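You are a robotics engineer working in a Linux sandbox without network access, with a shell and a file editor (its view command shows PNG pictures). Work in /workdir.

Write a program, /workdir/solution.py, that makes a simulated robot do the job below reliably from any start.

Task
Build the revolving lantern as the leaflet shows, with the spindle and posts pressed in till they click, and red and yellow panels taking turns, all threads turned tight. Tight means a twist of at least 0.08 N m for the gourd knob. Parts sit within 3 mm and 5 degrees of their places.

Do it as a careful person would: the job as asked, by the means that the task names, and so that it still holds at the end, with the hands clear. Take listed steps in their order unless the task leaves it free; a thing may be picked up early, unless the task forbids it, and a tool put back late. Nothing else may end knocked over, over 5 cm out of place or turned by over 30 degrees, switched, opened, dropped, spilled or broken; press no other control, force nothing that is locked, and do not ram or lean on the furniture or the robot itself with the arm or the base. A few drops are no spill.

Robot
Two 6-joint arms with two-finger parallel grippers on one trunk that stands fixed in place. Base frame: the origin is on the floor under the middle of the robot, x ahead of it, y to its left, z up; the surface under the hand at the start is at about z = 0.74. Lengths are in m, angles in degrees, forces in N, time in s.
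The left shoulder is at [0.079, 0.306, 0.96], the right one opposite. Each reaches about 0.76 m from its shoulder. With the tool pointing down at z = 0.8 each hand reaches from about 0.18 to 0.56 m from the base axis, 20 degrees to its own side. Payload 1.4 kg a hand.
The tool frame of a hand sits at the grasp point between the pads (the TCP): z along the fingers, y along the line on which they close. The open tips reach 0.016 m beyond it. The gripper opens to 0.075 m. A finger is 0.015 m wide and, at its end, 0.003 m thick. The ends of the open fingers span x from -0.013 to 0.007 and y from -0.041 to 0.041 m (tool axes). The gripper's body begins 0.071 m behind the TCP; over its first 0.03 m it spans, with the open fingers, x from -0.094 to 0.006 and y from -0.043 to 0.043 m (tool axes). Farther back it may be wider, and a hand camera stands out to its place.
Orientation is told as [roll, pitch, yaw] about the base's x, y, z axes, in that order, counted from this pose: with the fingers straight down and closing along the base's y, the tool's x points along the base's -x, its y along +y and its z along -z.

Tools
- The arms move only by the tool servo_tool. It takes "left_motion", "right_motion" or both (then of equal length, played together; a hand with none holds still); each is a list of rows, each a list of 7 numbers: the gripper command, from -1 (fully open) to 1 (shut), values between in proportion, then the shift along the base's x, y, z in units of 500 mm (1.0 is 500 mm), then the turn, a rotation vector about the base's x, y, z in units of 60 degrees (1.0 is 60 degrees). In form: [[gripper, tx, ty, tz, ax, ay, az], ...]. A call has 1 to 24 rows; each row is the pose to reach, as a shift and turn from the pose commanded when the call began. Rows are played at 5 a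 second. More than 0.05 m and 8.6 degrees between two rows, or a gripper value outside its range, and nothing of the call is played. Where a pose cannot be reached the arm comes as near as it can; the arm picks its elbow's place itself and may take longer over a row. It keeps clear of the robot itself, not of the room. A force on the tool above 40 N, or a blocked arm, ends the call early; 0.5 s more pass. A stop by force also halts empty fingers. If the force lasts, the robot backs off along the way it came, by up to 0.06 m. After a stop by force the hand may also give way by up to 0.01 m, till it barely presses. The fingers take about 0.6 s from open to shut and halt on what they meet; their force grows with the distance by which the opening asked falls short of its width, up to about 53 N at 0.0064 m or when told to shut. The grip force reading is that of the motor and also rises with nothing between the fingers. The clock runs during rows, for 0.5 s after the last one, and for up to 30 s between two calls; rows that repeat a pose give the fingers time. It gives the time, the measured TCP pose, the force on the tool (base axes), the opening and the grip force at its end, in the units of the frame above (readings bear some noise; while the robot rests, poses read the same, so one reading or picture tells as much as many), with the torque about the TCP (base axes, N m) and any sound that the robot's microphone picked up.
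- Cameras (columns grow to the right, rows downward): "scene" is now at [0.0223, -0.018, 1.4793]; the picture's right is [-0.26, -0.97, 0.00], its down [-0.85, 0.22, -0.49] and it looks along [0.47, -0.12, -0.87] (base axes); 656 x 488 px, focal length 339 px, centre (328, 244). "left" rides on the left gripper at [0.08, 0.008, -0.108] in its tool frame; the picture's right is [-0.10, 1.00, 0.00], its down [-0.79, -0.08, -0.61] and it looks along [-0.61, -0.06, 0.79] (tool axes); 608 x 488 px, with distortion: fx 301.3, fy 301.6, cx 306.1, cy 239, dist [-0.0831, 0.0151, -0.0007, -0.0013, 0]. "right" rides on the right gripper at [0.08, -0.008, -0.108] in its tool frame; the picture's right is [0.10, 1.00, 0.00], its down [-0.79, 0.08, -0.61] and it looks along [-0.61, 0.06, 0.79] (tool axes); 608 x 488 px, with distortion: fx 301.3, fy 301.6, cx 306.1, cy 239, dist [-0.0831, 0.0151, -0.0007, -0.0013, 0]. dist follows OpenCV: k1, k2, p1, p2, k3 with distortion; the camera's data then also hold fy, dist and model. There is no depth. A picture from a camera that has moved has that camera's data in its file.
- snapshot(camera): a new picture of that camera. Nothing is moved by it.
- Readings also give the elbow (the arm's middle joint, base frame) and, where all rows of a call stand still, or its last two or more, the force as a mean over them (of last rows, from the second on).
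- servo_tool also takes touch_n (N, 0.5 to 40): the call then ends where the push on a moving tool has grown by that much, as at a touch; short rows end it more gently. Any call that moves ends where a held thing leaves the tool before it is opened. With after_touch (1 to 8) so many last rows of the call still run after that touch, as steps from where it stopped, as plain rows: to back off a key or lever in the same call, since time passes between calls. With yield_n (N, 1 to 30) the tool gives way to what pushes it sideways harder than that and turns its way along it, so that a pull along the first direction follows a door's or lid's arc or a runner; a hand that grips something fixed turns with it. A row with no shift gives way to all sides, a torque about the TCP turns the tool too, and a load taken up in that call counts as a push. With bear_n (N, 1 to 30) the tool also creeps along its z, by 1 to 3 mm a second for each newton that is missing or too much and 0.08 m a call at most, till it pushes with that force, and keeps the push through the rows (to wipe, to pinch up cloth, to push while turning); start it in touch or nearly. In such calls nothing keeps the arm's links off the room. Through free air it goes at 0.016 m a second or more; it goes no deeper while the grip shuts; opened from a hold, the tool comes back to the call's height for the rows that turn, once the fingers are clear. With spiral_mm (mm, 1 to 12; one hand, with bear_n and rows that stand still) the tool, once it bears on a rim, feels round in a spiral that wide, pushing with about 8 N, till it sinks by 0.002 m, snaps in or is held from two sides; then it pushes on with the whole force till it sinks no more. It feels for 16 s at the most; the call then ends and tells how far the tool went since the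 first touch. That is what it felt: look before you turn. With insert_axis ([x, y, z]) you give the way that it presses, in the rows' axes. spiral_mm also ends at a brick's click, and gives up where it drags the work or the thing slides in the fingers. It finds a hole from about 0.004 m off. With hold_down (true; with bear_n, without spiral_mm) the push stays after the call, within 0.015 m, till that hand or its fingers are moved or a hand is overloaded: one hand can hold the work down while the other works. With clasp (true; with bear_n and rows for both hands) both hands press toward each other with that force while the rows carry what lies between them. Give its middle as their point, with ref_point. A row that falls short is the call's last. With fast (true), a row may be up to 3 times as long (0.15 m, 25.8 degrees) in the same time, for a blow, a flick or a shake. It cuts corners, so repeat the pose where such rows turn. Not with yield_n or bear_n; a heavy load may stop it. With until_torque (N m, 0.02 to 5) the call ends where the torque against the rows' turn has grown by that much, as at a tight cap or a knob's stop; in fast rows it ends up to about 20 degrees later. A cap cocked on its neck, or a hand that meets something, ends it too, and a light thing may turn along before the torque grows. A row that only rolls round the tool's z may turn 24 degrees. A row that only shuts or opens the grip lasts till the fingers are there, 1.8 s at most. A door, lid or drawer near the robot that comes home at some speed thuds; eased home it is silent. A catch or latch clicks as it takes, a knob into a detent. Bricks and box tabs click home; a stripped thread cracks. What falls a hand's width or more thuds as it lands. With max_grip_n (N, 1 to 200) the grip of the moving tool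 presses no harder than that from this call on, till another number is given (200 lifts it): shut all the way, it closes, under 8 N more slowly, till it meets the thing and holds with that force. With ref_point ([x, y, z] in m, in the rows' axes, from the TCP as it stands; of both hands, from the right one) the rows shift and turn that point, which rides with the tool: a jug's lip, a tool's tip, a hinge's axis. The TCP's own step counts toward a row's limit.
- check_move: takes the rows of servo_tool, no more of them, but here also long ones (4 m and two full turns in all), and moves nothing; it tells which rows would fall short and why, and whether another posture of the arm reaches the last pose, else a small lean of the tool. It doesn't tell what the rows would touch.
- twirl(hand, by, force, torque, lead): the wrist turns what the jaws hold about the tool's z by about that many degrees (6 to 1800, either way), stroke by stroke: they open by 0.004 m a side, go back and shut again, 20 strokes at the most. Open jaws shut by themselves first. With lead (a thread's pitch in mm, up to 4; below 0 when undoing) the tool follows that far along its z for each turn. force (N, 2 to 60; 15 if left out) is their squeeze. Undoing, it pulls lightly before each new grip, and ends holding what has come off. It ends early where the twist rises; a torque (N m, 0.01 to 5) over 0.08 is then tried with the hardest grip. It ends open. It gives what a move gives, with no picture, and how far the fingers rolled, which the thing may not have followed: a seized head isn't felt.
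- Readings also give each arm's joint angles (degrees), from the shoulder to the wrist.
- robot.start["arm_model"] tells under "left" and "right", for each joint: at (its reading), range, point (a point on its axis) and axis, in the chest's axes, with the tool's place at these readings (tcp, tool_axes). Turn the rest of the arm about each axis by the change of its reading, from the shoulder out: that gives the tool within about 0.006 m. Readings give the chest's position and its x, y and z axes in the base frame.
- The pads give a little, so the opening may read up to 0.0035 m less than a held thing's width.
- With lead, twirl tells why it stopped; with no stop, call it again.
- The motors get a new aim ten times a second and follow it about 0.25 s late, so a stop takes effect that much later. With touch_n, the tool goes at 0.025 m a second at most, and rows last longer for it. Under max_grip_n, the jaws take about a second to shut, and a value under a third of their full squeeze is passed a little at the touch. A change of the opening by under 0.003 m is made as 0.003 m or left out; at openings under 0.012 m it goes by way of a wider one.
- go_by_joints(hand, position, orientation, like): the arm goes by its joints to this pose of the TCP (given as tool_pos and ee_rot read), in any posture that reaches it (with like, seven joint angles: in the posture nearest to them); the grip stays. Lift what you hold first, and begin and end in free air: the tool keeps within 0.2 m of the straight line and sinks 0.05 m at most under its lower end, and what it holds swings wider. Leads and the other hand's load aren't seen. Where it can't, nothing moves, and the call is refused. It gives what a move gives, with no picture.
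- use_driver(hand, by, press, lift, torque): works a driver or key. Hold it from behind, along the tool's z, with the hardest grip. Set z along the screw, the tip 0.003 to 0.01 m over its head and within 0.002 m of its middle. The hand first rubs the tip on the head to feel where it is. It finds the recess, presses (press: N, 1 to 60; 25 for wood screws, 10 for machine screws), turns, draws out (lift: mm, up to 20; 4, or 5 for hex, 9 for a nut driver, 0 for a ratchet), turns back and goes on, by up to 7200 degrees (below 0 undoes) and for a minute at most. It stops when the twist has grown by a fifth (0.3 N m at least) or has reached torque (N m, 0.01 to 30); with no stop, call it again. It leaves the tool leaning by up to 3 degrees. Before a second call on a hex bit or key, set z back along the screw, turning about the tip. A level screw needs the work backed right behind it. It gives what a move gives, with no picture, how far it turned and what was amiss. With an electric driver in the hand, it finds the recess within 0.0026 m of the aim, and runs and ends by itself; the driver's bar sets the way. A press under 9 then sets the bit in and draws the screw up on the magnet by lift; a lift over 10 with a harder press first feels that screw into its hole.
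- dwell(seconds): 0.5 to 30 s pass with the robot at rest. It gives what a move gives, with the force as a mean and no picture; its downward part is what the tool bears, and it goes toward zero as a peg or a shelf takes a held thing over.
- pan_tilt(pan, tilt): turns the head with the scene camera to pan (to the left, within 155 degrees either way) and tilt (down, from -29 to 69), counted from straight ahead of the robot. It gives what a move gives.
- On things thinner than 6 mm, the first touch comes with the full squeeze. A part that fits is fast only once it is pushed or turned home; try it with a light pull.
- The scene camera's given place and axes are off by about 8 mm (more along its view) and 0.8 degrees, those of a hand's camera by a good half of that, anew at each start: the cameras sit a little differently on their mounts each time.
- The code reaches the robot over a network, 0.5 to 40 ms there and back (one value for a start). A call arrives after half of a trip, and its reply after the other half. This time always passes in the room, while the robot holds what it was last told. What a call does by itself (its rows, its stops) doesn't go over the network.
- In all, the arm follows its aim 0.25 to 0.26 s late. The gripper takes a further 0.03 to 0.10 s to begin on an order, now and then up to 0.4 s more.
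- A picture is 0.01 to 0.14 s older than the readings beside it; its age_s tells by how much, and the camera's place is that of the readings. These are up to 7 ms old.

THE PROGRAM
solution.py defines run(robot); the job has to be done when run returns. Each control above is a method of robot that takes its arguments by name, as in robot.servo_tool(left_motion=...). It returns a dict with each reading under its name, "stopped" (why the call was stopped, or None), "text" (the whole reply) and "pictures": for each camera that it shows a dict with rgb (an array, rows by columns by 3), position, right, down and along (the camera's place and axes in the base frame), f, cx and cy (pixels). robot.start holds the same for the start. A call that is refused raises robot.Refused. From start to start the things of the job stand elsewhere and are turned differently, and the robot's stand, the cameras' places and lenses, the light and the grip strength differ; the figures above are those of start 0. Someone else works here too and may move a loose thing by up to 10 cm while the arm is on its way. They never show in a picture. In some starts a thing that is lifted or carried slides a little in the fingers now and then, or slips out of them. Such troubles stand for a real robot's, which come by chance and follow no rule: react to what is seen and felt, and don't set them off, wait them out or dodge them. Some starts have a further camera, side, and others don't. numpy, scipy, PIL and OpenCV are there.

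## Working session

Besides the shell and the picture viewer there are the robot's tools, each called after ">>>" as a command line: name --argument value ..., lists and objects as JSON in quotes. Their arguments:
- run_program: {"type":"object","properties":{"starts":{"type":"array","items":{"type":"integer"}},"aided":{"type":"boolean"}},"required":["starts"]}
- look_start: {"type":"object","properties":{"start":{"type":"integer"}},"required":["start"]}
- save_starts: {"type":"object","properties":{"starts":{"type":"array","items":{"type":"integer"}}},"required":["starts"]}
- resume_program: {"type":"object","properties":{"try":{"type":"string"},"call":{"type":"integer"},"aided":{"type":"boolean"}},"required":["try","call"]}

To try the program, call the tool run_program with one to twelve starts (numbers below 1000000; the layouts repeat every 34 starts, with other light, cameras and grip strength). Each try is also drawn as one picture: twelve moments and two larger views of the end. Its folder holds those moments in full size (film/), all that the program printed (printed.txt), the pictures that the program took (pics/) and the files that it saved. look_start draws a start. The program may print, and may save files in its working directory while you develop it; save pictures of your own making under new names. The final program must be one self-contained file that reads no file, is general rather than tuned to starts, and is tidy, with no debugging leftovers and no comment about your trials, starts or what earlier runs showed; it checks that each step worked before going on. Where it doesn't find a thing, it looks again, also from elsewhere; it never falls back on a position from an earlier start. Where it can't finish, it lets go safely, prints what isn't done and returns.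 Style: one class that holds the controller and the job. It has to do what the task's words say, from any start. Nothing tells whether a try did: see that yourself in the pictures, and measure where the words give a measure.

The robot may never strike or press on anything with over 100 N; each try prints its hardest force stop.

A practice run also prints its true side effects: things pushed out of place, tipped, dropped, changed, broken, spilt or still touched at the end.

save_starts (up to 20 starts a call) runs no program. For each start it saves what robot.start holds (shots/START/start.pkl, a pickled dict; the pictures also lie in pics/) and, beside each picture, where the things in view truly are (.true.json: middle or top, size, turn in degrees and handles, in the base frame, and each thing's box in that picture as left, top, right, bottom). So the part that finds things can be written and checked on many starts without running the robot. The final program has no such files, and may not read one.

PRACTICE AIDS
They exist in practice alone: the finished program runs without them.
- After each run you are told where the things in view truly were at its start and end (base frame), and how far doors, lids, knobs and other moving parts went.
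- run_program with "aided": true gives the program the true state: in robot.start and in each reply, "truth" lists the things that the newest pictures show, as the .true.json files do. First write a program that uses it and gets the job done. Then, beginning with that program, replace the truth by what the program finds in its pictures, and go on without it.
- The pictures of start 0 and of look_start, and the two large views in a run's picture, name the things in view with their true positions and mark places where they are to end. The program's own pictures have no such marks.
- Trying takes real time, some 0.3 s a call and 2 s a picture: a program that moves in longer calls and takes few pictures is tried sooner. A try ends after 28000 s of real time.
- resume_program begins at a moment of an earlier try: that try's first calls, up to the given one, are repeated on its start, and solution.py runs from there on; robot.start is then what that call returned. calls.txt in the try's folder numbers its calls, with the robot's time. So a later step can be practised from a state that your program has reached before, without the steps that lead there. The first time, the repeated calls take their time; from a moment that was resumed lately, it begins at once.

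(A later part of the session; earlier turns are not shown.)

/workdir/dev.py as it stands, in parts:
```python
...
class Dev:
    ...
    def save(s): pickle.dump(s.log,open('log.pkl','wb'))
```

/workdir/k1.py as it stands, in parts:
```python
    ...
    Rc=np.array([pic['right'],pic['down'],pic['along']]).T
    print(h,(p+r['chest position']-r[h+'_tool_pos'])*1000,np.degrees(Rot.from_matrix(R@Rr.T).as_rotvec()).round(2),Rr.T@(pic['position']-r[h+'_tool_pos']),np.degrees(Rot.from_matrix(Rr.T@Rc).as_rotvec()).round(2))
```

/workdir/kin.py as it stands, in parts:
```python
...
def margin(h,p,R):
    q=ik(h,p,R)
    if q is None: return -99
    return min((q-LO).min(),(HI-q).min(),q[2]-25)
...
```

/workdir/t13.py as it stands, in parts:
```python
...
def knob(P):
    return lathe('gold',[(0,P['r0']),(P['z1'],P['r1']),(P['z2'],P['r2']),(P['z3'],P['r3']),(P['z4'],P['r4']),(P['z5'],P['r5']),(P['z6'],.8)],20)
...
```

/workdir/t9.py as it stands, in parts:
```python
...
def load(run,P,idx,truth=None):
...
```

View /workdir/v/m.png

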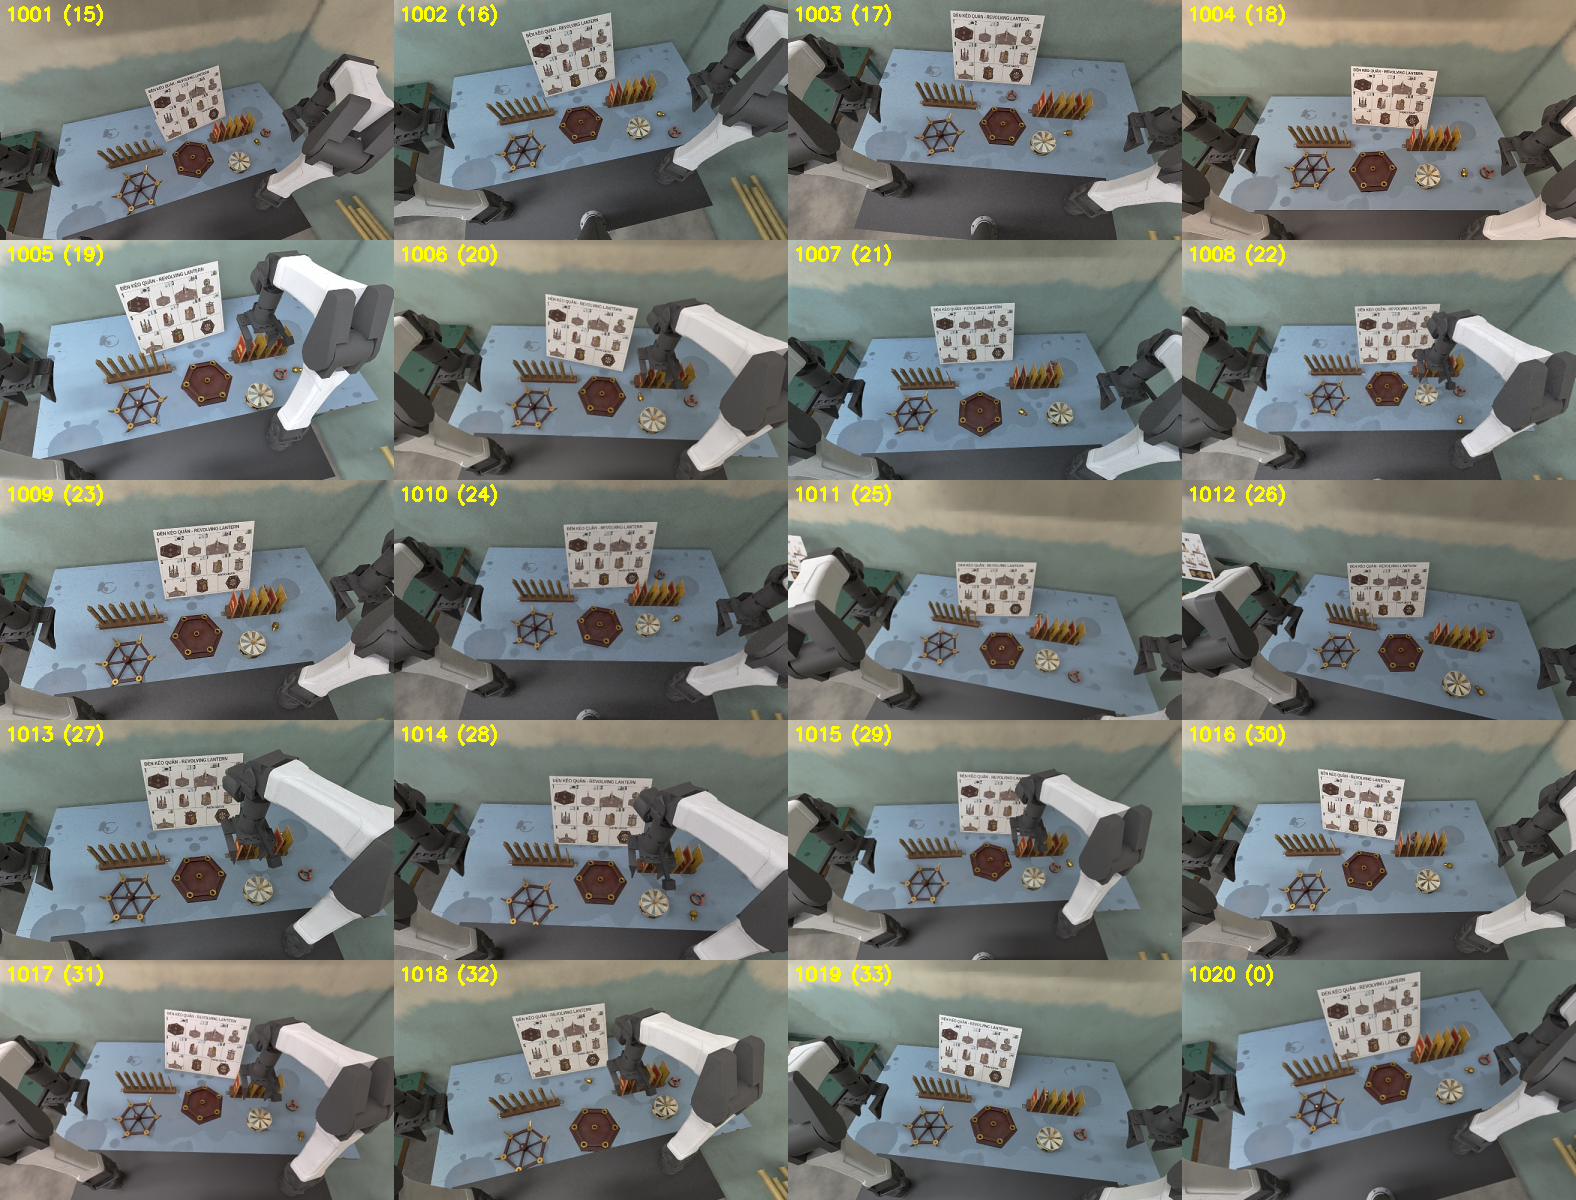

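```bash
cd /workdir; cp -r src src_old; cat > src/a_head.py <<'E'
"""Builds the revolving lantern: spindle, candle ring, rotor, posts, panels, crown and knob.

The arms' readings are only roughly true, so every grasp and every fit is steered by the
cameras: solid models of the parts and of the fingers are fitted to the edges in the pictures.
"""
from types import SimpleNamespace as Record

import cv2
import numpy as np
from scipy.linalg import block_diag
from scipy.sparse.csgraph import dijkstra
from scipy.spatial.transform import Rotation

TABLE = 0.74
MM = 1e-3
DEG = np.pi / 180
UP = np.array([0.0, 0.0, 1.0])
SIDE = {"left": 1, "right": -1}


# ---------------------------------------------------------------- poses

def shift(x=0.0, y=0.0, z=0.0):
    """The pose of a shift. Like most helpers here, it also takes arrays of values."""
    offsets = np.stack(np.broadcast_arrays(x, y, z), -1)
    pose = np.tile(np.eye(4), offsets.shape[:-1] + (1, 1))
    pose[..., :3, 3] = offsets
    return pose


def turn(x=0.0, y=0.0, z=0.0):
    """The pose of a rotation vector, given in degrees."""
    vectors = np.stack(np.broadcast_arrays(x, y, z), -1) * DEG
    pose = np.tile(np.eye(4), vectors.shape[:-1] + (1, 1))
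    matrices = Rotation.from_rotvec(vectors.reshape(-1, 3)).as_matrix()
    pose[..., :3, :3] = matrices.reshape(vectors.shape + (3,))
    return pose


def inverse(pose):
    return np.linalg.inv(pose)


def carry(pose, points):
    """Points that are given in a pose's own axes, in the axes of its parent."""
    moved = np.asarray(points) @ np.swapaxes(pose[..., :3, :3], -1, -2)
    return moved + (pose[:3, 3] if pose.ndim == 2 else pose[..., None, :3, 3])


def from_twist(twist):
    return shift(*twist[:3]) @ turn(*(np.asarray(twist[3:]) / DEG))


def to_twist(pose):
    return np.r_[pose[:3, 3], Rotation.from_matrix(pose[:3, :3]).as_rotvec()]


def step_between(start, end):
    """The shift (m) and the turn (degrees) from one pose to another, in the base's axes."""
    rotation = Rotation.from_matrix(end[:3, :3] @ start[:3, :3].T)
    return end[:3, 3] - start[:3, 3], rotation.as_rotvec() / DEG


def blend(start, end, shares):
    """Poses on the straight way between two poses."""
    offset, rotation = step_between(start, end)
    poses = turn(*np.multiply.outer(rotation, shares)) @ start
    poses[..., :3, 3] = start[:3, 3] + np.multiply.outer(shares, offset)
    return poses


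def heading(pose):
    """Where the pose's x axis points, in degrees about the vertical."""
    return np.arctan2(pose[..., 1, 0], pose[..., 0, 0]) / DEG


def lean(pose):
    """The angle between the pose's z axis and the vertical, in degrees."""
    return np.arccos(np.clip(pose[..., 2, 2], -1, 1)) / DEG


def wrap(angle, period=360):
    return (angle + period / 2) % period - period / 2


def spread(place, angle):
    """Six standard deviations from millimetres and degrees (one or three values each)."""
    return np.r_[np.broadcast_to(place, 3) * MM, np.broadcast_to(angle, 3) * DEG]


def doubt_of(place, angle):
    return np.diag(spread(place, angle) ** 2)


def grid(*values):
    """Every combination of these values, as one flat array for each."""
    return [axis.ravel() for axis in np.meshgrid(*map(np.atleast_1d, values), indexing="ij")]


FINGERS_DOWN = turn(y=180)


def tool_pose(point, yaw=0.0, pitch=0.0):
    """A hand at a point; a negative pitch points its fingers ahead along the yaw."""
    return shift(*point) @ turn(z=yaw) @ turn(y=pitch) @ FINGERS_DOWN
E
cat > src/c_vision.py <<'E'


# ---------------------------------------------------------------- solids and frames

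COLOURS = {name: np.array(tone) for name, tone in {
    "table": (-0.13, -0.10, 5.0), "maroon": (0.33, 0.05, 4.35), "gold": (0.20, 0.68, 4.8),
    "wood": (0.16, 0.36, 4.8), "rack": (0.24, 0.26, 4.4), "red": (0.80, 0.15, 4.4),
    "yellow": (0.18, 0.65, 4.7), "steel": (0.05, 0.06, 4.8), "paper": (0.05, 0.05, 5.3),
    "drum": (0.04, 0.16, 4.9), "finger": (0.03, 0.03, 4.0),
}.items()}
TONE_WEIGHT = np.array([1.0, 1.0, 0.3])


def polygon(radius, sides=20, start=0.0):
    angles = start * DEG + np.arange(sides) * 2 * np.pi / sides
    return radius * np.c_[np.cos(angles), np.sin(angles)]


def rectangle(x0, x1, y0, y1):
    return np.array([[x0, y0], [x1, y0], [x1, y1], [x0, y1]], float)


def solid(colour, lower, z0, z1, upper=None, place=None, traced=True):
    """A convex solid between two outlines (mm, anticlockwise). Untraced ones only hide others."""
    upper = lower if upper is None else upper
    n = len(lower)
    corners = np.r_[np.c_[lower, np.full(n, z0)], np.c_[upper, np.full(n, z1)]] * MM
    corners = corners if place is None else carry(place, corners)
    i, j = np.arange(n), (np.arange(n) + 1) % n
    normals = np.cross(corners[j + n] - corners[i], corners[i + n] - corners[j])
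    axis = np.cross(corners[1] - corners[0], corners[2] - corners[1])
    normals = np.r_[normals, [-axis, axis]]
    normals /= np.linalg.norm(normals, axis=1, keepdims=True)
    return Record(
        colour=colour, corners=corners, normals=normals, traced=traced,
        offsets=(normals @ corners.T).max(1),
        edges=np.r_[np.c_[i, j], np.c_[i + n, j + n], np.c_[j, j + n]],
        faces=np.r_[np.c_[i, i * 0 + n], np.c_[i, i * 0 + n + 1], np.c_[i, j]])


def lathe(colour, profile, sides=20, place=None, traced=True):
    """Solids of a turned shape; the profile lists (height, radius) in mm."""
    return [solid(colour, polygon(r0, sides), z0, z1, polygon(r1, sides), place, traced)
            for (z0, r0), (z1, r1) in zip(profile, profile[1:]) if z1 > z0]


def frame(pose, parent=None, solids=(), doubt=None):
    """A frame that may carry solids. Its doubt, a covariance in its own axes, lets a fit move it."""
    return Record(pose=pose, parent=parent, solids=list(solids), doubt=doubt, seen=0.0, count=0)


def lineage(item):
    return [] if item is None else [item] + lineage(item.parent)


def rides_on(item, other):
    return any(link is other for link in lineage(item))


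def placed(item):
    return np.eye(4) if item is None else placed(item.parent) @ item.pose


def hang(item, parent):
    """Gives the frame another parent and leaves it where it is."""
    item.pose, item.parent = inverse(placed(parent)) @ placed(item), parent


# ---------------------------------------------------------------- pictures

def camera_pose(picture):
    pose = shift(*picture["position"])
    axes = np.c_[picture["right"], picture["down"], picture["along"]]
    pose[:3, :3] = Rotation.from_matrix(axes).as_matrix()
    return pose


def make_view(picture, eye, bodies=()):
    """An undistorted picture with its tones (two of colour, one of brightness), seen from eye."""
    rgb = np.asarray(picture["rgb"], np.float32)
    focal, centre = picture["f"], np.array([picture["cx"], picture["cy"]])
    if picture.get("dist") is not None:
        lens = np.array([[focal, 0, centre[0]], [0, picture.get("fy", focal), centre[1]], [0, 0, 1]])
        flat = np.array([[focal, 0, centre[0] + 24], [0, focal, centre[1] + 16], [0, 0, 1]])
        size = (rgb.shape[1] + 48, rgb.shape[0] + 32)
        maps = cv2.initUndistortRectifyMap(lens, np.asarray(picture["dist"], float), None, flat,
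                                           size, cv2.CV_32FC1)
        valid = ((maps[0] > 1) & (maps[0] < rgb.shape[1] - 2)
                 & (maps[1] > 1) & (maps[1] < rgb.shape[0] - 2))
        rgb = cv2.remap(rgb, *maps, cv2.INTER_CUBIC, borderMode=cv2.BORDER_REPLICATE).clip(0, 255)
        centre = centre + (24, 16)
    else:
        valid = np.ones(rgb.shape[:2], bool)
    rgb = cv2.GaussianBlur(rgb, (0, 0), 0.6)
    log = np.log(rgb + 10)
    tones = np.dstack([log[..., 0] - log[..., 1], log[..., 1] - log[..., 2], log.mean(2)])
    bluish = valid & (tones[..., 0] + tones[..., 1] < -0.1) & (tones[..., 1] < -0.03)
    if bluish.mean() > 0.03:
        tones += (COLOURS["table"] - np.median(tones[bluish][::7], axis=0)).astype(np.float32)
    return Record(rgb=rgb, tones=tones, valid=valid.astype(np.float32), focal=focal,
                  centre=centre - 0.5, eye=eye, bodies=list(bodies))


def project(view, points):
    """Pixels of points that are given in the camera's axes."""
    return view.centre + view.focal * points[..., :2] / np.maximum(points[..., 2:], 1e-3)


def pixels_of(view, points):
    return project(view, carry(inverse(placed(view.eye)), points))


def rays_of(view, pixels):
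    return np.c_[(pixels - view.centre) / view.focal, np.ones(len(pixels))]


def on_level(view, pixels, height):
    """The points at a height that are seen at these pixels."""
    eye = placed(view.eye)
    rays = rays_of(view, pixels) @ eye[:3, :3].T
    return eye[:3, 3] + rays * (height - eye[2, 3]) / np.minimum(rays[:, 2:], -1e-3)


def sample(image, pixels):
    flat = np.asarray(pixels, np.float32).reshape(-1, 2)
    rows = len(flat) // 1024 + 1
    table = np.zeros((rows * 1024, 2), np.float32)
    table[:len(flat)] = flat
    values = cv2.remap(image, table.reshape(rows, 1024, 2), None, cv2.INTER_LINEAR, borderValue=0)
    return values.reshape(rows * 1024, -1)[:len(flat)].reshape(pixels.shape[:-1] + image.shape[2:])


def cast(view, pixels, bodies):
    """Depth, expected tones and the solid's id at these pixels; the table lies behind it all."""
    rays = rays_of(view, pixels)
    depth, owner = np.full(len(pixels), 9.0), np.zeros(len(pixels), int)
    tones = np.tile(COLOURS["table"], (len(pixels), 1))
    to_eye = inverse(placed(view.eye))
    across, down = pixels.T.copy()
    for body in bodies:
        pose = placed(body)
        relative = to_eye @ pose
        origin = inverse(relative)[:3, 3]
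        for part in body.solids:
            outline = project(view, carry(relative, part.corners))
            low, high = outline.min(0), outline.max(0)
            near = np.flatnonzero((across >= low[0]) & (across <= high[0])
                                  & (down >= low[1]) & (down <= high[1]))
            if not len(near):
                continue
            slope = rays[near] @ (relative[:3, :3] @ part.normals.T)
            crossing = (part.offsets - part.normals @ origin) / np.where(slope == 0, 1e-12, slope)
            entries = np.where(slope < 0, crossing, -9)
            entry, face = entries.max(1), entries.argmax(1)
            hit = (entry < np.where(slope >= 0, crossing, 9).min(1)) & (entry > 0.01)
            hit &= entry < depth[near]
            depth[near[hit]], owner[near[hit]] = entry[hit], id(part)
            tones[near[hit]] = COLOURS[part.colour]
            if part.colour != "finger":
                tones[near[hit], 2] += 0.45 * (part.normals[face[hit]] @ pose[2, :3] - 1)
    return depth, tones, owner


def outline(view, body, spacing):
    """Points on those of the body's edges that face the camera, whether hidden or not."""
    relative = inverse(placed(view.eye)) @ placed(body)
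    origin = inverse(relative)[:3, 3]
    lines, owners = [np.zeros((0, 2, 3))], []
    for part in body.solids:
        if part.traced:
            facing = (part.normals @ origin > part.offsets)[part.faces]
            sharp = (part.normals[part.faces].prod(1).sum(1) < 0.7) & facing.all(1)
            lines.append(part.corners[part.edges[sharp | (facing[:, 0] != facing[:, 1])]])
            owners += [id(part)] * len(lines[-1])
    lines = np.concatenate(lines)
    seen = carry(relative, lines)
    keep = (seen[..., 2] > 0.03).all(1)
    lines, owners, ends = lines[keep], np.array(owners, int)[keep], project(view, seen[keep])
    lengths = np.linalg.norm(ends[:, 1] - ends[:, 0], axis=1).clip(1e-6, 900)
    bounds = np.r_[0, np.cumsum(lengths)]
    marks = np.arange(spacing / 2, bounds[-1], spacing)
    line = np.searchsorted(bounds, marks) - 1
    along = ((marks - bounds[line]) / lengths[line])[:, None]
    points = lines[line, 0] * (1 - along) + lines[line, 1] * along
    normals = (ends[line, 1] - ends[line, 0]) @ np.array([[0, 1], [-1, 0]])
    normals /= np.linalg.norm(normals, axis=1, keepdims=True)
    seen = carry(relative, points)
    pixels = project(view, seen)
    keep = sample(view.valid, pixels) > 0.99
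    return points[keep], pixels[keep], normals[keep], seen[keep, 2], owners[line][keep]


def trace(view, bodies, spacing=4.0):
    """Points on the bodies' visible edges, with the change of tone expected across each."""
    outlines = [outline(view, body, spacing) for body in bodies]
    index = np.repeat(np.arange(len(bodies)), [len(entry[0]) for entry in outlines])
    points, pixels, normals, distance, owner = map(np.concatenate, zip(*outlines))
    depth, tones, hit = cast(view, np.r_[pixels - 1.2 * normals, pixels + 1.2 * normals], view.bodies)
    depth, tones, own = depth.reshape(2, -1), tones.reshape(2, -1, 3), hit.reshape(2, -1) == owner
    change = (tones[1] - tones[0]) * TONE_WEIGHT
    slack = 1.5 * MM + 4 * distance / view.focal
    keep = (depth > distance - np.where(own, 4, 1) * slack).all(0)
    keep &= (depth.min(0) < distance + 2 * slack) & (np.linalg.norm(change, axis=1) > 0.09)
    return Record(bodies=bodies, index=index[keep], points=points[keep], pixels=pixels[keep],
                  normals=normals[keep], change=change[keep])


def evidence(view, normals, expected, pixels):
    """How well (0 to 1) the picture shows each edge point's change of tone at its pixels."""
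    step = 1.5 * normals[:, None]
    change = (sample(view.tones, pixels + step) - sample(view.tones, pixels - step)) * TONE_WEIGHT
    size = np.linalg.norm(expected, axis=1)[:, None]
    along = np.einsum("nkc,nc->nk", change, expected) / size
    agreement = along / (np.sqrt(np.einsum("nkc,nkc->nk", change, change)) + 0.02)
    inside = sample(view.valid, pixels + step) * sample(view.valid, pixels - step) > 0.99
    return np.clip(along / (0.6 * size), 0, 1) * np.clip(1.25 * agreement, 0, 1) * inside


def match(view, edges, reach):
    """For each edge point, the pixel of the picture's edge along its normal, and a weight."""
    offsets = np.arange(-reach - 1, reach + 1.01, 0.5)
    pixels = edges.pixels[:, None] + offsets[:, None] * edges.normals[:, None]
    profile = sample(view.rgb, pixels)
    slope = np.linalg.norm(profile[:, 2:] - profile[:, :-2], axis=2)
    before, middle, after = slope[:, :-2], slope[:, 1:-1], slope[:, 2:]
    offsets = offsets[2:-2]
    support = evidence(view, edges.normals, edges.change, pixels[:, 2:-2])
    score = support * (middle >= before) * (middle > after) * np.sqrt(middle / (middle + 15))
    best = (score * np.exp(-0.5 * (offsets / reach) ** 2)).argmax(1)
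    pick = np.arange(len(best)), best
    curve = np.minimum(before[pick] - 2 * middle[pick] + after[pick], -1e-6)
    fine = np.clip(0.25 * (before[pick] - after[pick]) / curve, -0.25, 0.25)
    goals = edges.pixels + (offsets[best] + fine)[:, None] * edges.normals
    return goals, np.where(score[pick] > 0.15, support[pick], 0)


def best_shift(view, edges, reach):
    """The shift in pixels at which these edges agree best with the picture."""
    if len(edges.pixels) < 8:
        return np.zeros(2)
    few = np.linspace(0, len(edges.pixels) - 1, min(len(edges.pixels), 200)).astype(int)
    steps = np.arange(-reach, reach + 0.1, 1.5 if reach < 25 else 2.0)
    shifts = np.column_stack(grid(steps, steps))
    scores = evidence(view, edges.normals[few], edges.change[few],
                      edges.pixels[few, None] + shifts).mean(0)
    return shifts[(scores * (1 - 0.15 * (shifts ** 2).sum(1) / reach ** 2)).argmax()]


def edge_rows(view, edges, free):
    """The edge points' present pixels, and how they move along their normals with each frame."""
    eye = placed(view.eye)
    poses = np.array([placed(body) for body in edges.bodies])[edges.index]
    points = np.einsum("nij,nj->ni", poses[:, :3, :3], edges.points) + poses[:, :3, 3]
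    seen = carry(inverse(eye), points)
    depth = np.maximum(seen[:, 2:], 1e-3)
    pull = np.c_[edges.normals, -(edges.normals * seen[:, :2]).sum(1, keepdims=True) / depth]
    pull = (pull * view.focal / depth) @ eye[:3, :3].T
    rows = np.zeros((len(points), 6 * len(free)))
    for k, item in enumerate(free):
        signs = np.array([int(rides_on(body, item)) - rides_on(view.eye, item)
                          for body in edges.bodies])[edges.index, None]
        pose = placed(item)
        rows[:, 6 * k:6 * k + 3] = signs * pull @ pose[:3, :3]
        rows[:, 6 * k + 3:6 * k + 6] = signs * np.cross(points - pose[:3, 3], pull) @ pose[:3, :3]
    return project(view, seen), rows


def adjust(found, free, priors, scale):
    """Moves the free frames so that the edge points meet their matches, ignoring strays."""
    stiffness = block_diag(*[inverse(item.doubt) for item in free])
    for _ in range(4):
        normal = stiffness.copy()
        pull = -stiffness @ np.concatenate([to_twist(inverse(prior) @ item.pose)
                                            for prior, item in zip(priors, free)])
        for view, edges, goals, weights in found:
            pixels, rows = edge_rows(view, edges, free)
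            miss = ((goals - pixels) * edges.normals).sum(1)
            weights = weights / (1 + (miss / scale) ** 2) ** 2 / max(scale, 1.5) ** 2
            normal += rows.T @ (rows * weights[:, None])
            pull += rows.T @ (weights * miss)
        step = np.linalg.solve(normal, pull)
        for k, item in enumerate(free):
            item.pose = item.pose @ from_twist(step[6 * k:6 * k + 6])
    return inverse(normal)


def fit(sights, free, search=0, reaches=(6, 4, 2.5, 2), priors=None):
    """Fits the free frames to sights, pairs of a view and the bodies to be matched in it.

    With search, each sight's bodies are first looked for that many pixels around. A body's
    `seen` becomes the share of its edge points that were found, and `count` their number.
    Returns the covariance of the free frames.
    """
    priors = priors or [item.pose.copy() for item in free]
    if search:
        traces = [(view, trace(view, bodies)) for view, bodies in sights]
        found = [(view, edges, edges.pixels + best_shift(view, edges, search),
                  np.ones(len(edges.pixels))) for view, edges in traces]
        adjust(found, free, priors, 4.0 * search)
        adjust(found, free, priors, 8.0)
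    for reach in reaches:
        traces = [(view, trace(view, bodies)) for view, bodies in sights]
        found = [(view, edges, *match(view, edges, reach)) for view, edges in traces]
        covariance = adjust(found, free, priors, reach / 2)
    tally = {id(body): np.zeros(2) for _, bodies in sights for body in bodies}
    for view, edges, goals, weights in found:
        miss = ((goals - edge_rows(view, edges, [])[0]) * edges.normals).sum(1)
        good = (abs(miss) < 1.2) & (weights > 0.3)
        for k, body in enumerate(edges.bodies):
            tally[id(body)] += good[edges.index == k].sum(), (edges.index == k).sum()
            body.count, body.total = tally[id(body)]
            body.seen = body.count / max(body.total, 1)
    return covariance


def covered(view, bodies):
    """A mask of the pixels that these bodies cover, with a small margin."""
    mask = np.zeros(view.valid.shape, np.uint8)
    for body in bodies:
        relative = inverse(placed(view.eye)) @ placed(body)
        for part in body.solids:
            corners = carry(relative, part.corners)
            if corners[:, 2].min() > 0.01:
                hull = cv2.convexHull(np.round(project(view, corners)).astype(np.int32))
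                cv2.fillConvexPoly(mask, hull, 1)
    return np.maximum(cv2.dilate(mask, np.ones((5, 5))), 1 - view.valid).astype(np.float32)


def likeness(tones, expected):
    difference = (tones - expected) * TONE_WEIGHT
    return np.exp(-(difference ** 2).sum(-1) / (2 * (0.1 + 0.2 * abs(expected[..., :2]).max(-1)) ** 2))


def swatches(view, bodies, count=90):
    """Points on the bodies with their expected tones, and points of the table close around."""
    corners = pixels_of(view, np.concatenate([carry(placed(body), part.corners)
                                              for body in bodies for part in body.solids]))
    low, high = corners.min(0), corners.max(0)
    low, high = low - 0.12 * (high - low) - 2, high + 0.12 * (high - low) + 2
    pixels = np.column_stack(grid(*np.linspace(low, high, 44).T))
    depth, tones, _ = cast(view, pixels, bodies)
    inside = (depth < 9).reshape(44, 44).astype(np.uint8)
    beside = cv2.dilate(inside, np.ones((7, 7))) > cv2.dilate(inside, np.ones((3, 3)))
    chosen = [np.random.default_rng(0).permutation(np.flatnonzero(mask))[:count]
              for mask in (inside, beside)]
    points = carry(placed(view.eye), rays_of(view, pixels[chosen[0]]) * depth[chosen[0], None])
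    return points, tones[chosen[0]], on_level(view, pixels[chosen[1]], TABLE)


def colour_scores(view, bodies, offsets, hidden):
    """How well (0 to 1) the picture shows the bodies' colours when they are shifted by offsets."""
    points, tones, beside = swatches(view, bodies)
    scores = np.ones(len(offsets))
    for spots, expected, unknown in ((points, tones, 0.15), (beside, COLOURS["table"], 0.6)):
        pixels = pixels_of(view, spots + offsets[:, None])
        blind = np.maximum(sample(hidden, pixels), 1 - sample(view.valid, pixels))
        value = (likeness(sample(view.tones, pixels), expected) * (1 - blind) + unknown * blind).mean(1)
        scores *= value if spots is points else 0.4 + 0.6 * value
    return scores


def locate(view, bodies, region, yaws, rest, step=0.004):
    """Puts the first of the bodies, which carries the others, where their colours are best seen.

    It is tried on the table in its resting pose, within region (x0, x1, y0, y1) and at these
    yaws. What view.bodies cover is left out. Returns the score, from 0 to 1.
    """
    root = bodies[0]
    hidden = covered(view, [body for body in view.bodies if not rides_on(body, root)])
    strange = (1 - likeness(view.tones, COLOURS["table"])) * (1 - hidden)
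    x, y = grid(np.arange(*region[:2], step), np.arange(*region[2:], step))
    middle = np.array([x.mean(), y.mean(), TABLE])
    offsets = np.c_[x, y, np.full(len(x), TABLE)] - middle
    root.pose = shift(*middle) @ turn(z=yaws[len(yaws) // 2]) @ rest
    spots = swatches(view, bodies, 16)[0]
    rough = sample(strange.astype(np.float32), pixels_of(view, spots + offsets[:, None])).mean(1)
    offsets = offsets[np.argsort(-rough)[:2500]]
    best = (-1.0, None)
    for yaw in yaws:
        root.pose = shift(*middle) @ turn(z=yaw) @ rest
        scores = colour_scores(view, bodies, offsets, hidden)
        if scores.max() > best[0]:
            best = scores.max(), shift(*offsets[scores.argmax()]) @ root.pose
    root.pose = best[1]
    return best[0]
E
cat > src/d_parts.py <<'E'


# ---------------------------------------------------------------- the parts, in mm

CORNERS = np.arange(0, 360, 60)
SOCKET_RADIUS = 90 * MM
APOTHEM = 77.9


def base_solids():
    solids = [solid("maroon", polygon(115, 6), 1, 17.7)]
    for angle in CORNERS:
        solids.append(solid("gold", polygon(13.8, 6, 30), 17.7, 31.7,
                            place=turn(z=angle) @ shift(SOCKET_RADIUS)))
        solids.append(solid("maroon", rectangle(APOTHEM - 5.6, APOTHEM + 5.7, -35, 35), 17.7, 30.6,
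                            place=turn(z=angle + 30)))
    return solids + lathe("gold", [(17.7, 10.9), (31.5, 10.9), (33, 9.4)])


def spindle_solids():
    return (lathe("wood", [(0, 4.5), (2, 5.9), (90, 5.9), (93, 2.9)], 12)
            + lathe("steel", [(93, 2.15), (122, 2.15), (125, 0.6)], 8))


def ring_solids():
    solids = lathe("steel", [(0, 28), (14, 28)], 32)
    for angle in (0, 120, 240):
        solids += lathe("red", [(14, 4.3), (31, 4.3)], 10, turn(z=angle) @ shift(19 * MM))
    return solids


def rotor_solids():
    return lathe("drum", [(0, 52), (49.3, 52)], 48) + lathe("wood", [(49.3, 8.2), (77, 8.2)], 14)


def post_solids():
    solids = lathe("wood", [(0, 5), (2, 6.6), (12.4, 6.6), (141.2, 6)], 6)
    for angle in (0, 60, 120):
        fin = rectangle(-9.7, 9.7, -1.4, 1.4)
        solids.append(solid("wood", fin, 12.4, 138.2, place=turn(z=angle)))
        solids.append(solid("wood", fin, 138.2, 141.2, fin * (1, 0.15), turn(z=angle)))
    return solids + lathe("wood", [(141.2, 3.8), (149, 3.8), (156, 1)], 10)


def panel_solids():
    return [solid("wood", rectangle(-39, 39, 0, 124), -1.5, 1.5, place=turn(x=90)),
            solid("yellow", rectangle(-31.2, 31.2, 7.8, 116.2), -1.55, 1.55, place=turn(x=90))]


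def crown_solids():
    solids = lathe("maroon", [(0, 14.6), (31.5, 14.6), (33, 13.1)]) + lathe("steel", [(33, 3), (43, 3)], 8)
    for angle in CORNERS:
        solids += lathe("gold", [(0, 11.6), (9.2, 11.6)], 16, turn(z=angle) @ shift(SOCKET_RADIUS))
        solids.append(solid("maroon", rectangle(APOTHEM - 5.9, APOTHEM + 5.9, -36, 36), 0, 8.8,
                            place=turn(z=angle + 30)))
        solids.append(solid("maroon", rectangle(10, 82, -3.8, 3.8), 0, 8, place=turn(z=angle)))
    return solids


def knob_solids():
    return lathe("gold", [(0, 11.2), (5, 14), (20.3, 13.8), (25.2, 5.7), (31.8, 9), (38.3, 6.4),
                          (43.6, 0.8)])


def leaflet_solids():
    return [solid("paper", rectangle(0, 4, -190, 190), 0, 280, place=turn(y=18))]


def hull(half_x, half_y, z0, z1, radius=0.0, place=np.eye(4)):
    """A box with rounded upright edges that the arms keep clear of."""
    return Record(pose=place @ shift(z=(z0 + z1) / 2 * MM), radius=radius * MM,
                  half=np.array([half_x, half_y, (z1 - z0) / 2]) * MM)


KINDS = {
    "base": (base_solids, [hull(0, 0, 0, 17.7, 112), hull(0, 0, 0, 33, 11)]
             + [hull(8, 52, 0, 31.7, 4, turn(z=angle + 30) @ shift(APOTHEM * MM)) for angle in CORNERS]),
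    "spindle": (spindle_solids, [hull(0, 0, 0, 93, 6), hull(0, 0, 93, 125, 2.2)]),
    "ring": (ring_solids, [hull(0, 0, 0, 14, 28), hull(0, 0, 14, 33, 23.5)]),
    "rotor": (rotor_solids, [hull(0, 0, 0, 50, 52), hull(0, 0, 50, 77, 8.2)]),
    "post": (post_solids, [hull(0, 0, 0, 141, 10), hull(0, 0, 141, 156, 4)]),
    "panel": (panel_solids, [hull(39, 1.5, 0, 124)]),
    "crown": (crown_solids, [hull(0, 0, 0, 9, 102), hull(0, 0, 0, 43, 14.6)]
              + [hull(11, 3, 0, 28, 0, turn(z=angle) @ shift(0.11)) for angle in CORNERS]),
    "knob": (knob_solids, [hull(0, 0, 0, 22, 14), hull(0, 0, 22, 43.6, 9)]),
    "post rack": (lambda: [solid("rack", rectangle(-18.2, 18.2, -140, 140), 0, 19.1)],
                  [hull(18.2, 140, 0, 19.1), hull(9, 158, 0, 6)]),
    "panel rack": (lambda: [solid("rack", rectangle(-30, 30, -125, 125), 0, 27)],
                   [hull(30, 125, 0, 27), hull(9, 143, 0, 6)]),
    "leaflet": (leaflet_solids, [hull(6, 192, 0, 285, 0, turn(y=18))]),
}

ON_TABLE = doubt_of([2.5, 2.5, 0.05], [0.02, 0.02, 1.5])
IN_RACK = {"spindle": doubt_of([0.4, 0.4, 0.05], [1.0, 1.0, 0.1]),
           "post": doubt_of([0.4, 0.4, 0.05], [0.6, 0.6, 3.0]),
           "panel": doubt_of([0.7, 0.7, 0.05], [1.8, 0.05, 1.0])}


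def make_thing(kind, pose=np.eye(4), parent=None, doubt=ON_TABLE):
    """A frame with the solids that cameras see and the hulls that arms avoid."""
    build, hulls = KINDS[kind]
    thing = frame(pose.copy(), parent, build(), doubt)
    thing.kind, thing.hulls = kind, hulls
    ends = np.concatenate([part.corners[part.edges] for part in thing.solids])
    points = np.linspace(ends[:, 0], ends[:, 1], 14).reshape(-1, 3)
    thing.skin = points[np.unique(np.round(points / 0.012), axis=0, return_index=True)[1]]
    return thing


def make_kit():
    """All things of the job, with the spindle, posts and panels in their racks."""
    kit = {kind: make_thing(kind) for kind in
           ("base", "crown", "rotor", "post rack", "panel rack", "leaflet", "ring", "knob")}
    kit["spindle"] = make_thing("spindle", shift(0, -0.12, 0.004), kit["post rack"], IN_RACK["spindle"])
    for k in range(6):
        kit[f"post {k + 1}"] = make_thing("post", shift(0, 0.04 * k - 0.08, 0.006),
                                          kit["post rack"], IN_RACK["post"])
        kit[f"panel {k + 1}"] = make_thing("panel", shift(0, 0.105 - 0.042 * k, 0.008),
                                           kit["panel rack"], IN_RACK["panel"])
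    return kit
E
cat > vdev.py <<'E'
import glob,pickle,json,time,os,sys
for _f in sorted(glob.glob('/workdir/src/[a-z]_*.py')):
    exec(compile(open(_f).read(),_f,'exec'))
from PIL import Image,ImageDraw
np.set_printoptions(precision=3,suppress=True,linewidth=170)
def tw(T): t=to_twist(T);return np.r_[t[:3]/MM,t[3:]/DEG].round(2)
def draw(view,bodies,s=2,box=None,rot=True):
    im=cv2.resize(view.rgb.astype('u1'),None,fx=s,fy=s,interpolation=cv2.INTER_CUBIC)
    e=trace(view,bodies,2.5) if bodies else None
    if e is not None and len(e.pixels):
        g,w=match(view,e,2);o=np.linalg.norm(g-e.pixels,axis=1)
        for p,oo,ww in zip(e.pixels,o,w):
            c=(0,255,0) if ww>.3 and abs(oo)<.7 else (255,255,0) if ww>.3 else (255,0,255)
            q=np.round((p+.5)*s-.5).astype(int)
            if 0<=q[0]<im.shape[1]-1 and 0<=q[1]<im.shape[0]-1: im[q[1]:q[1]+(s>2)+1,q[0]:q[0]+(s>2)+1]=c
    if box is not None:
        box=np.maximum(np.array(box),0).astype(int);im=im[box[1]*s:box[3]*s,box[0]*s:box[2]*s]
    return (im[::-1,::-1] if rot else im).copy()
def around(view,body,m=12):
    p=pixels_of(view,carry(placed(body),np.concatenate([s.corners for s in body.solids])))
    return np.r_[p.min(0)-m,p.max(0)+m]
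def sheet(ims,cols=2,out='/workdir/v/m.png'):
    h=max(i.shape[0] for i in ims);w=max(i.shape[1] for i in ims)
    M=np.zeros((h*((len(ims)+cols-1)//cols),w*cols,3),'u1')
    for k,i in enumerate(ims): M[k//cols*h:k//cols*h+i.shape[0],k%cols*w:k%cols*w+i.shape[1]]=i
    Image.fromarray(M).save(out)
def shape_fit2(P,keys,items,iters=3,reach=2.5,prior=3.0,spacing=3):
    """items: (sights, free, priors); sights: (view, body, make)"""
    P=dict(P);P0=dict(P)
    for it in range(iters):
        cache={}
        def get(make):
            if make not in cache:
                S=make(P);ed=lambda S:np.concatenate([s.corners[s.edges] for s in S if s.traced]);A=ed(S)
                cache[make]=S,A,np.stack([(ed(make({**P,k:P[k]+.05}))-A)/.05 for k in keys],-1)
            return cache[make]
        H=np.eye(len(keys))/prior**2;g=np.array([(P0[k]-P[k])/prior**2 for k in keys]);res=[]
        for sights,free,pri in items:
            for view,body,make in sights:
                if make: body.solids=get(make)[0]
            for _ in range(2):
                found=[];mk=[]
                for view,body,make in sights:
                    e=trace(view,[body],spacing)
                    if len(e.pixels)<5: continue
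                    found.append((view,e,*match(view,e,reach)));mk.append(make)
                adjust(found,free,pri,reach/2.5)
            st=block_diag(*[inverse(f.doubt) for f in free])
            dr=np.concatenate([to_twist(inverse(p)@f.pose) for p,f in zip(pri,free)])
            Hpp=st.copy();Hps=np.zeros((len(st),len(keys)));gp=-st@dr
            for (view,e,goal,w),make in zip(found,mk):
                px,Jp=edge_rows(view,e,free);Js=np.zeros((len(px),len(keys)))
                if make:
                    S,A,dA=get(make)
                    d=A[:,1]-A[:,0];L=(d*d).sum(1)+1e-14
                    t=(((e.points[:,None]-A[:,0])*d).sum(2)/L).clip(0,1)
                    j=np.linalg.norm(e.points[:,None]-A[:,0]-t[...,None]*d,axis=2).argmin(1);t=t[np.arange(len(j)),j][:,None,None]
                    dP=dA[j,0]*(1-t)+dA[j,1]*t
                    loose=frame(np.eye(4),e.bodies[0]);e2=Record(**{**vars(e),'bodies':[loose]})
                    Js=np.einsum('ni,nik->nk',edge_rows(view,e2,[loose])[1][:,:3],dP)
                miss=((goal-px)*e.normals).sum(1);w=w/(1+(miss/(reach/2.5))**2)**2/1.2**2
                Hpp+=Jp.T@(Jp*w[:,None]);Hps+=Jp.T@(Js*w[:,None]);gp+=Jp.T@(w*miss)
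                H+=Js.T@(Js*w[:,None]);g+=Js.T@(w*miss);res.append(miss[w>.1])
            H-=Hps.T@np.linalg.solve(Hpp,Hps);g-=Hps.T@np.linalg.solve(Hpp,gp)
        for k,x in zip(keys,np.linalg.solve(H,g)): P[k]+=x
    sd=np.sqrt(np.diag(np.linalg.inv(H)));res=np.concatenate(res)
    print('rms %.3f n %d'%(res.std(),len(res)),' '.join('%s=%.2f(%.2f)'%(k,P[k],s) for k,s in zip(keys,sd)))
    for sights,_,_ in items:
        for v,b,make in sights:
            if make: b.solids=make(P)
    return P
E
cat > t14.py <<'E'
from vdev import *
LYING=shift(-.016,0,.014)@turn(y=90)
S={'base':((.2,.6,-.35,.3),range(0,60,10),np.eye(4)),'post rack':((.35,.65,-.05,.55),[0],np.eye(4)),'panel rack':((.35,.65,-.6,0),[0],np.eye(4)),
'crown':((.15,.6,-.1,.55),range(0,60,8),np.eye(4)),'rotor':((.15,.7,-.8,.1),[0],np.eye(4)),'leaflet':((.5,.85,-.4,.4),range(-32,33,8),np.eye(4)),
'ring':((.15,.75,-.8,.1),range(0,120,20),np.eye(4)),'knob':((.15,.75,-.8,.1),range(0,360,30),LYING)}
NAME={'base':'lantern base','crown':'lantern crown','rotor':'paper rotor','ring':'candle ring'}
ims=[];allv=[]
for s in eval(sys.argv[1]):
    d=pickle.load(open(f'shots/{s}/start.pkl','rb'));p=d['pictures']['scene']
    tr={t['name']:t for t in json.load(open(f'shots/{s}/pics/000_scene.true.json'))['things']}
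    eye=frame(camera_pose(p),doubt=doubt_of([6,6,10],.6));v=make_view(p,eye);K=make_kit();o=[];t0=time.time()
    for n,(reg,yaws,rest) in S.items():
        B=[K[n]]+[b for b in K.values() if b.parent is K[n]]
        sc=locate(v,B,reg,list(yaws),rest,.01 if n=='leaflet' else .004)
        v.bodies+=B;K[n].doubt=doubt_of([6,6,.05],[.02,.02,5]) if n!='knob' else doubt_of([.05,5,5],[15,.02,.02])
        fit([(v,B)],[K[n]],reaches=(4,3,2))
        e=(K[n].pose[:2,3]-tr[NAME[n]]['centre'][:2])*1000 if NAME.get(n) in tr else K[n].pose[:2,3]*1000
        o.append('%s %.2f/%.2f(%d,%d)'%(n[:5],sc,K[n].seen,*e))
    print(s,'%.1fs'%(time.time()-t0),' '.join(o));allv.append((v,K))
    ims.append(draw(v,v.bodies,1,(60,30,600,380),False))
sheet(ims,3)
pickle.dump(allv,open('/tmp/allv.pkl','wb'))
E
python t14.py "[0,1,2,3,5,8,9,10,12,14,21,24]"
```

```text
0 1.9s base 0.62/0.82(-9,1) post  0.66/0.95(504,126) panel 0.35/0.60(497,-420) crown 0.56/0.82(-6,-3) rotor 0.66/0.87(-9,7) leafl 0.50/0.05(600,-214) ring 0.45/0.88(-13,11) knob 0.09/0.21(620,-19)
1 1.7s base 0.73/0.91(-9,-1) post  0.68/0.97(455,225) panel 0.35/0.66(449,-323) crown 0.39/0.86(-7,-3) rotor 0.73/0.88(-9,2) leafl 0.50/0.22(562,-148) ring 0.46/0.85(-10,1) knob 0.38/0.57(197,-145)
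2 1.6s base 0.72/0.91(-4,0) post  0.67/0.99(459,227) panel 0.22/0.44(453,-318) crown 0.41/0.84(-3,-2) rotor 0.59/0.76(-3,3) leafl 0.45/0.32(590,-24) ring 0.51/0.82(-3,4) knob 0.06/0.07(578,-443)
3 1.6s base 0.69/0.86(0,12) post  0.65/0.88(471,245) panel 0.38/0.64(457,-316) crown 0.34/0.72(4,19) rotor 0.60/0.88(-4,9) leafl 0.47/0.26(551,-1) ring 0.46/0.74(-6,9) knob 0.41/1.00(317,-397)
5 1.7s base 0.69/0.91(6,18) post  0.75/0.97(468,249) panel 0.35/0.72(468,-305) crown 0.41/0.85(2,18) rotor 0.52/0.86(7,17) leafl 0.47/0.10(632,-113) ring 0.47/0.75(10,17) knob 0.48/0.35(266,-403)
8 1.7s base 0.77/0.87(-6,-2) post  0.68/0.88(455,231) panel 0.49/0.67(459,-329) crown 0.29/0.84(-11,-1) rotor 0.64/0.88(-3,-5) leafl 0.50/0.14(620,-208) ring 0.52/0.82(0,-8) knob 0.44/1.00(330,-469)
9 1.8s base 0.64/0.85(20,6) post  0.65/0.97(534,189) panel 0.37/0.59(533,-369) crown 0.50/0.83(17,7) rotor 0.68/0.88(20,4) leafl 0.41/0.26(630,43) ring 0.55/0.87(23,4) knob 0.05/0.00(309,-758)
10 1.9s base 0.64/0.82(-9,10) post  0.70/0.94(504,286) panel 0.38/0.61(498,-262) crown 0.45/0.86(-8,7) rotor 0.67/0.90(-9,14) leafl 0.43/0.12(623,-57) ring 0.52/0.91(-10,15) knob 0.03/0.00(334,-770)
12 1.9s base 0.58/0.84(14,5) post  0.72/0.99(479,137) panel 0.44/0.63(475,-423) crown 0.37/0.81(12,6) rotor 0.50/0.69(14,2) leafl 0.51/0.11(627,-113) ring 0.36/0.69(12,4) knob 0.46/0.53(359,-317)
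14 1.8s base 0.68/0.85(7,-1) post  0.68/0.98(522,230) panel 0.38/0.67(519,-328) crown 0.42/0.91(4,0) rotor 0.58/0.89(6,-3) leafl 0.49/0.33(678,-16) ring 0.46/0.82(9,-1) knob 0.46/0.77(458,-357)
21 1.8s base 0.75/0.83(8,-6) post  0.69/0.92(526,279) panel 0.39/0.62(523,-286) crown 0.53/0.83(9,0) rotor 0.66/0.87(8,-12) leafl 0.46/0.07(647,16) ring 0.30/0.07(-460,414) knob 0.43/0.87(362,-188)
24 1.9s base 0.74/0.84(-13,7) post  0.66/0.96(498,232) panel 0.40/0.55(494,-315) crown 0.47/0.82(-13,3) rotor 0.61/0.85(-14,10) leafl 0.51/0.07(544,-104) ring 0.42/0.92(-21,14) knob 0.49/0.62(399,-423)
```

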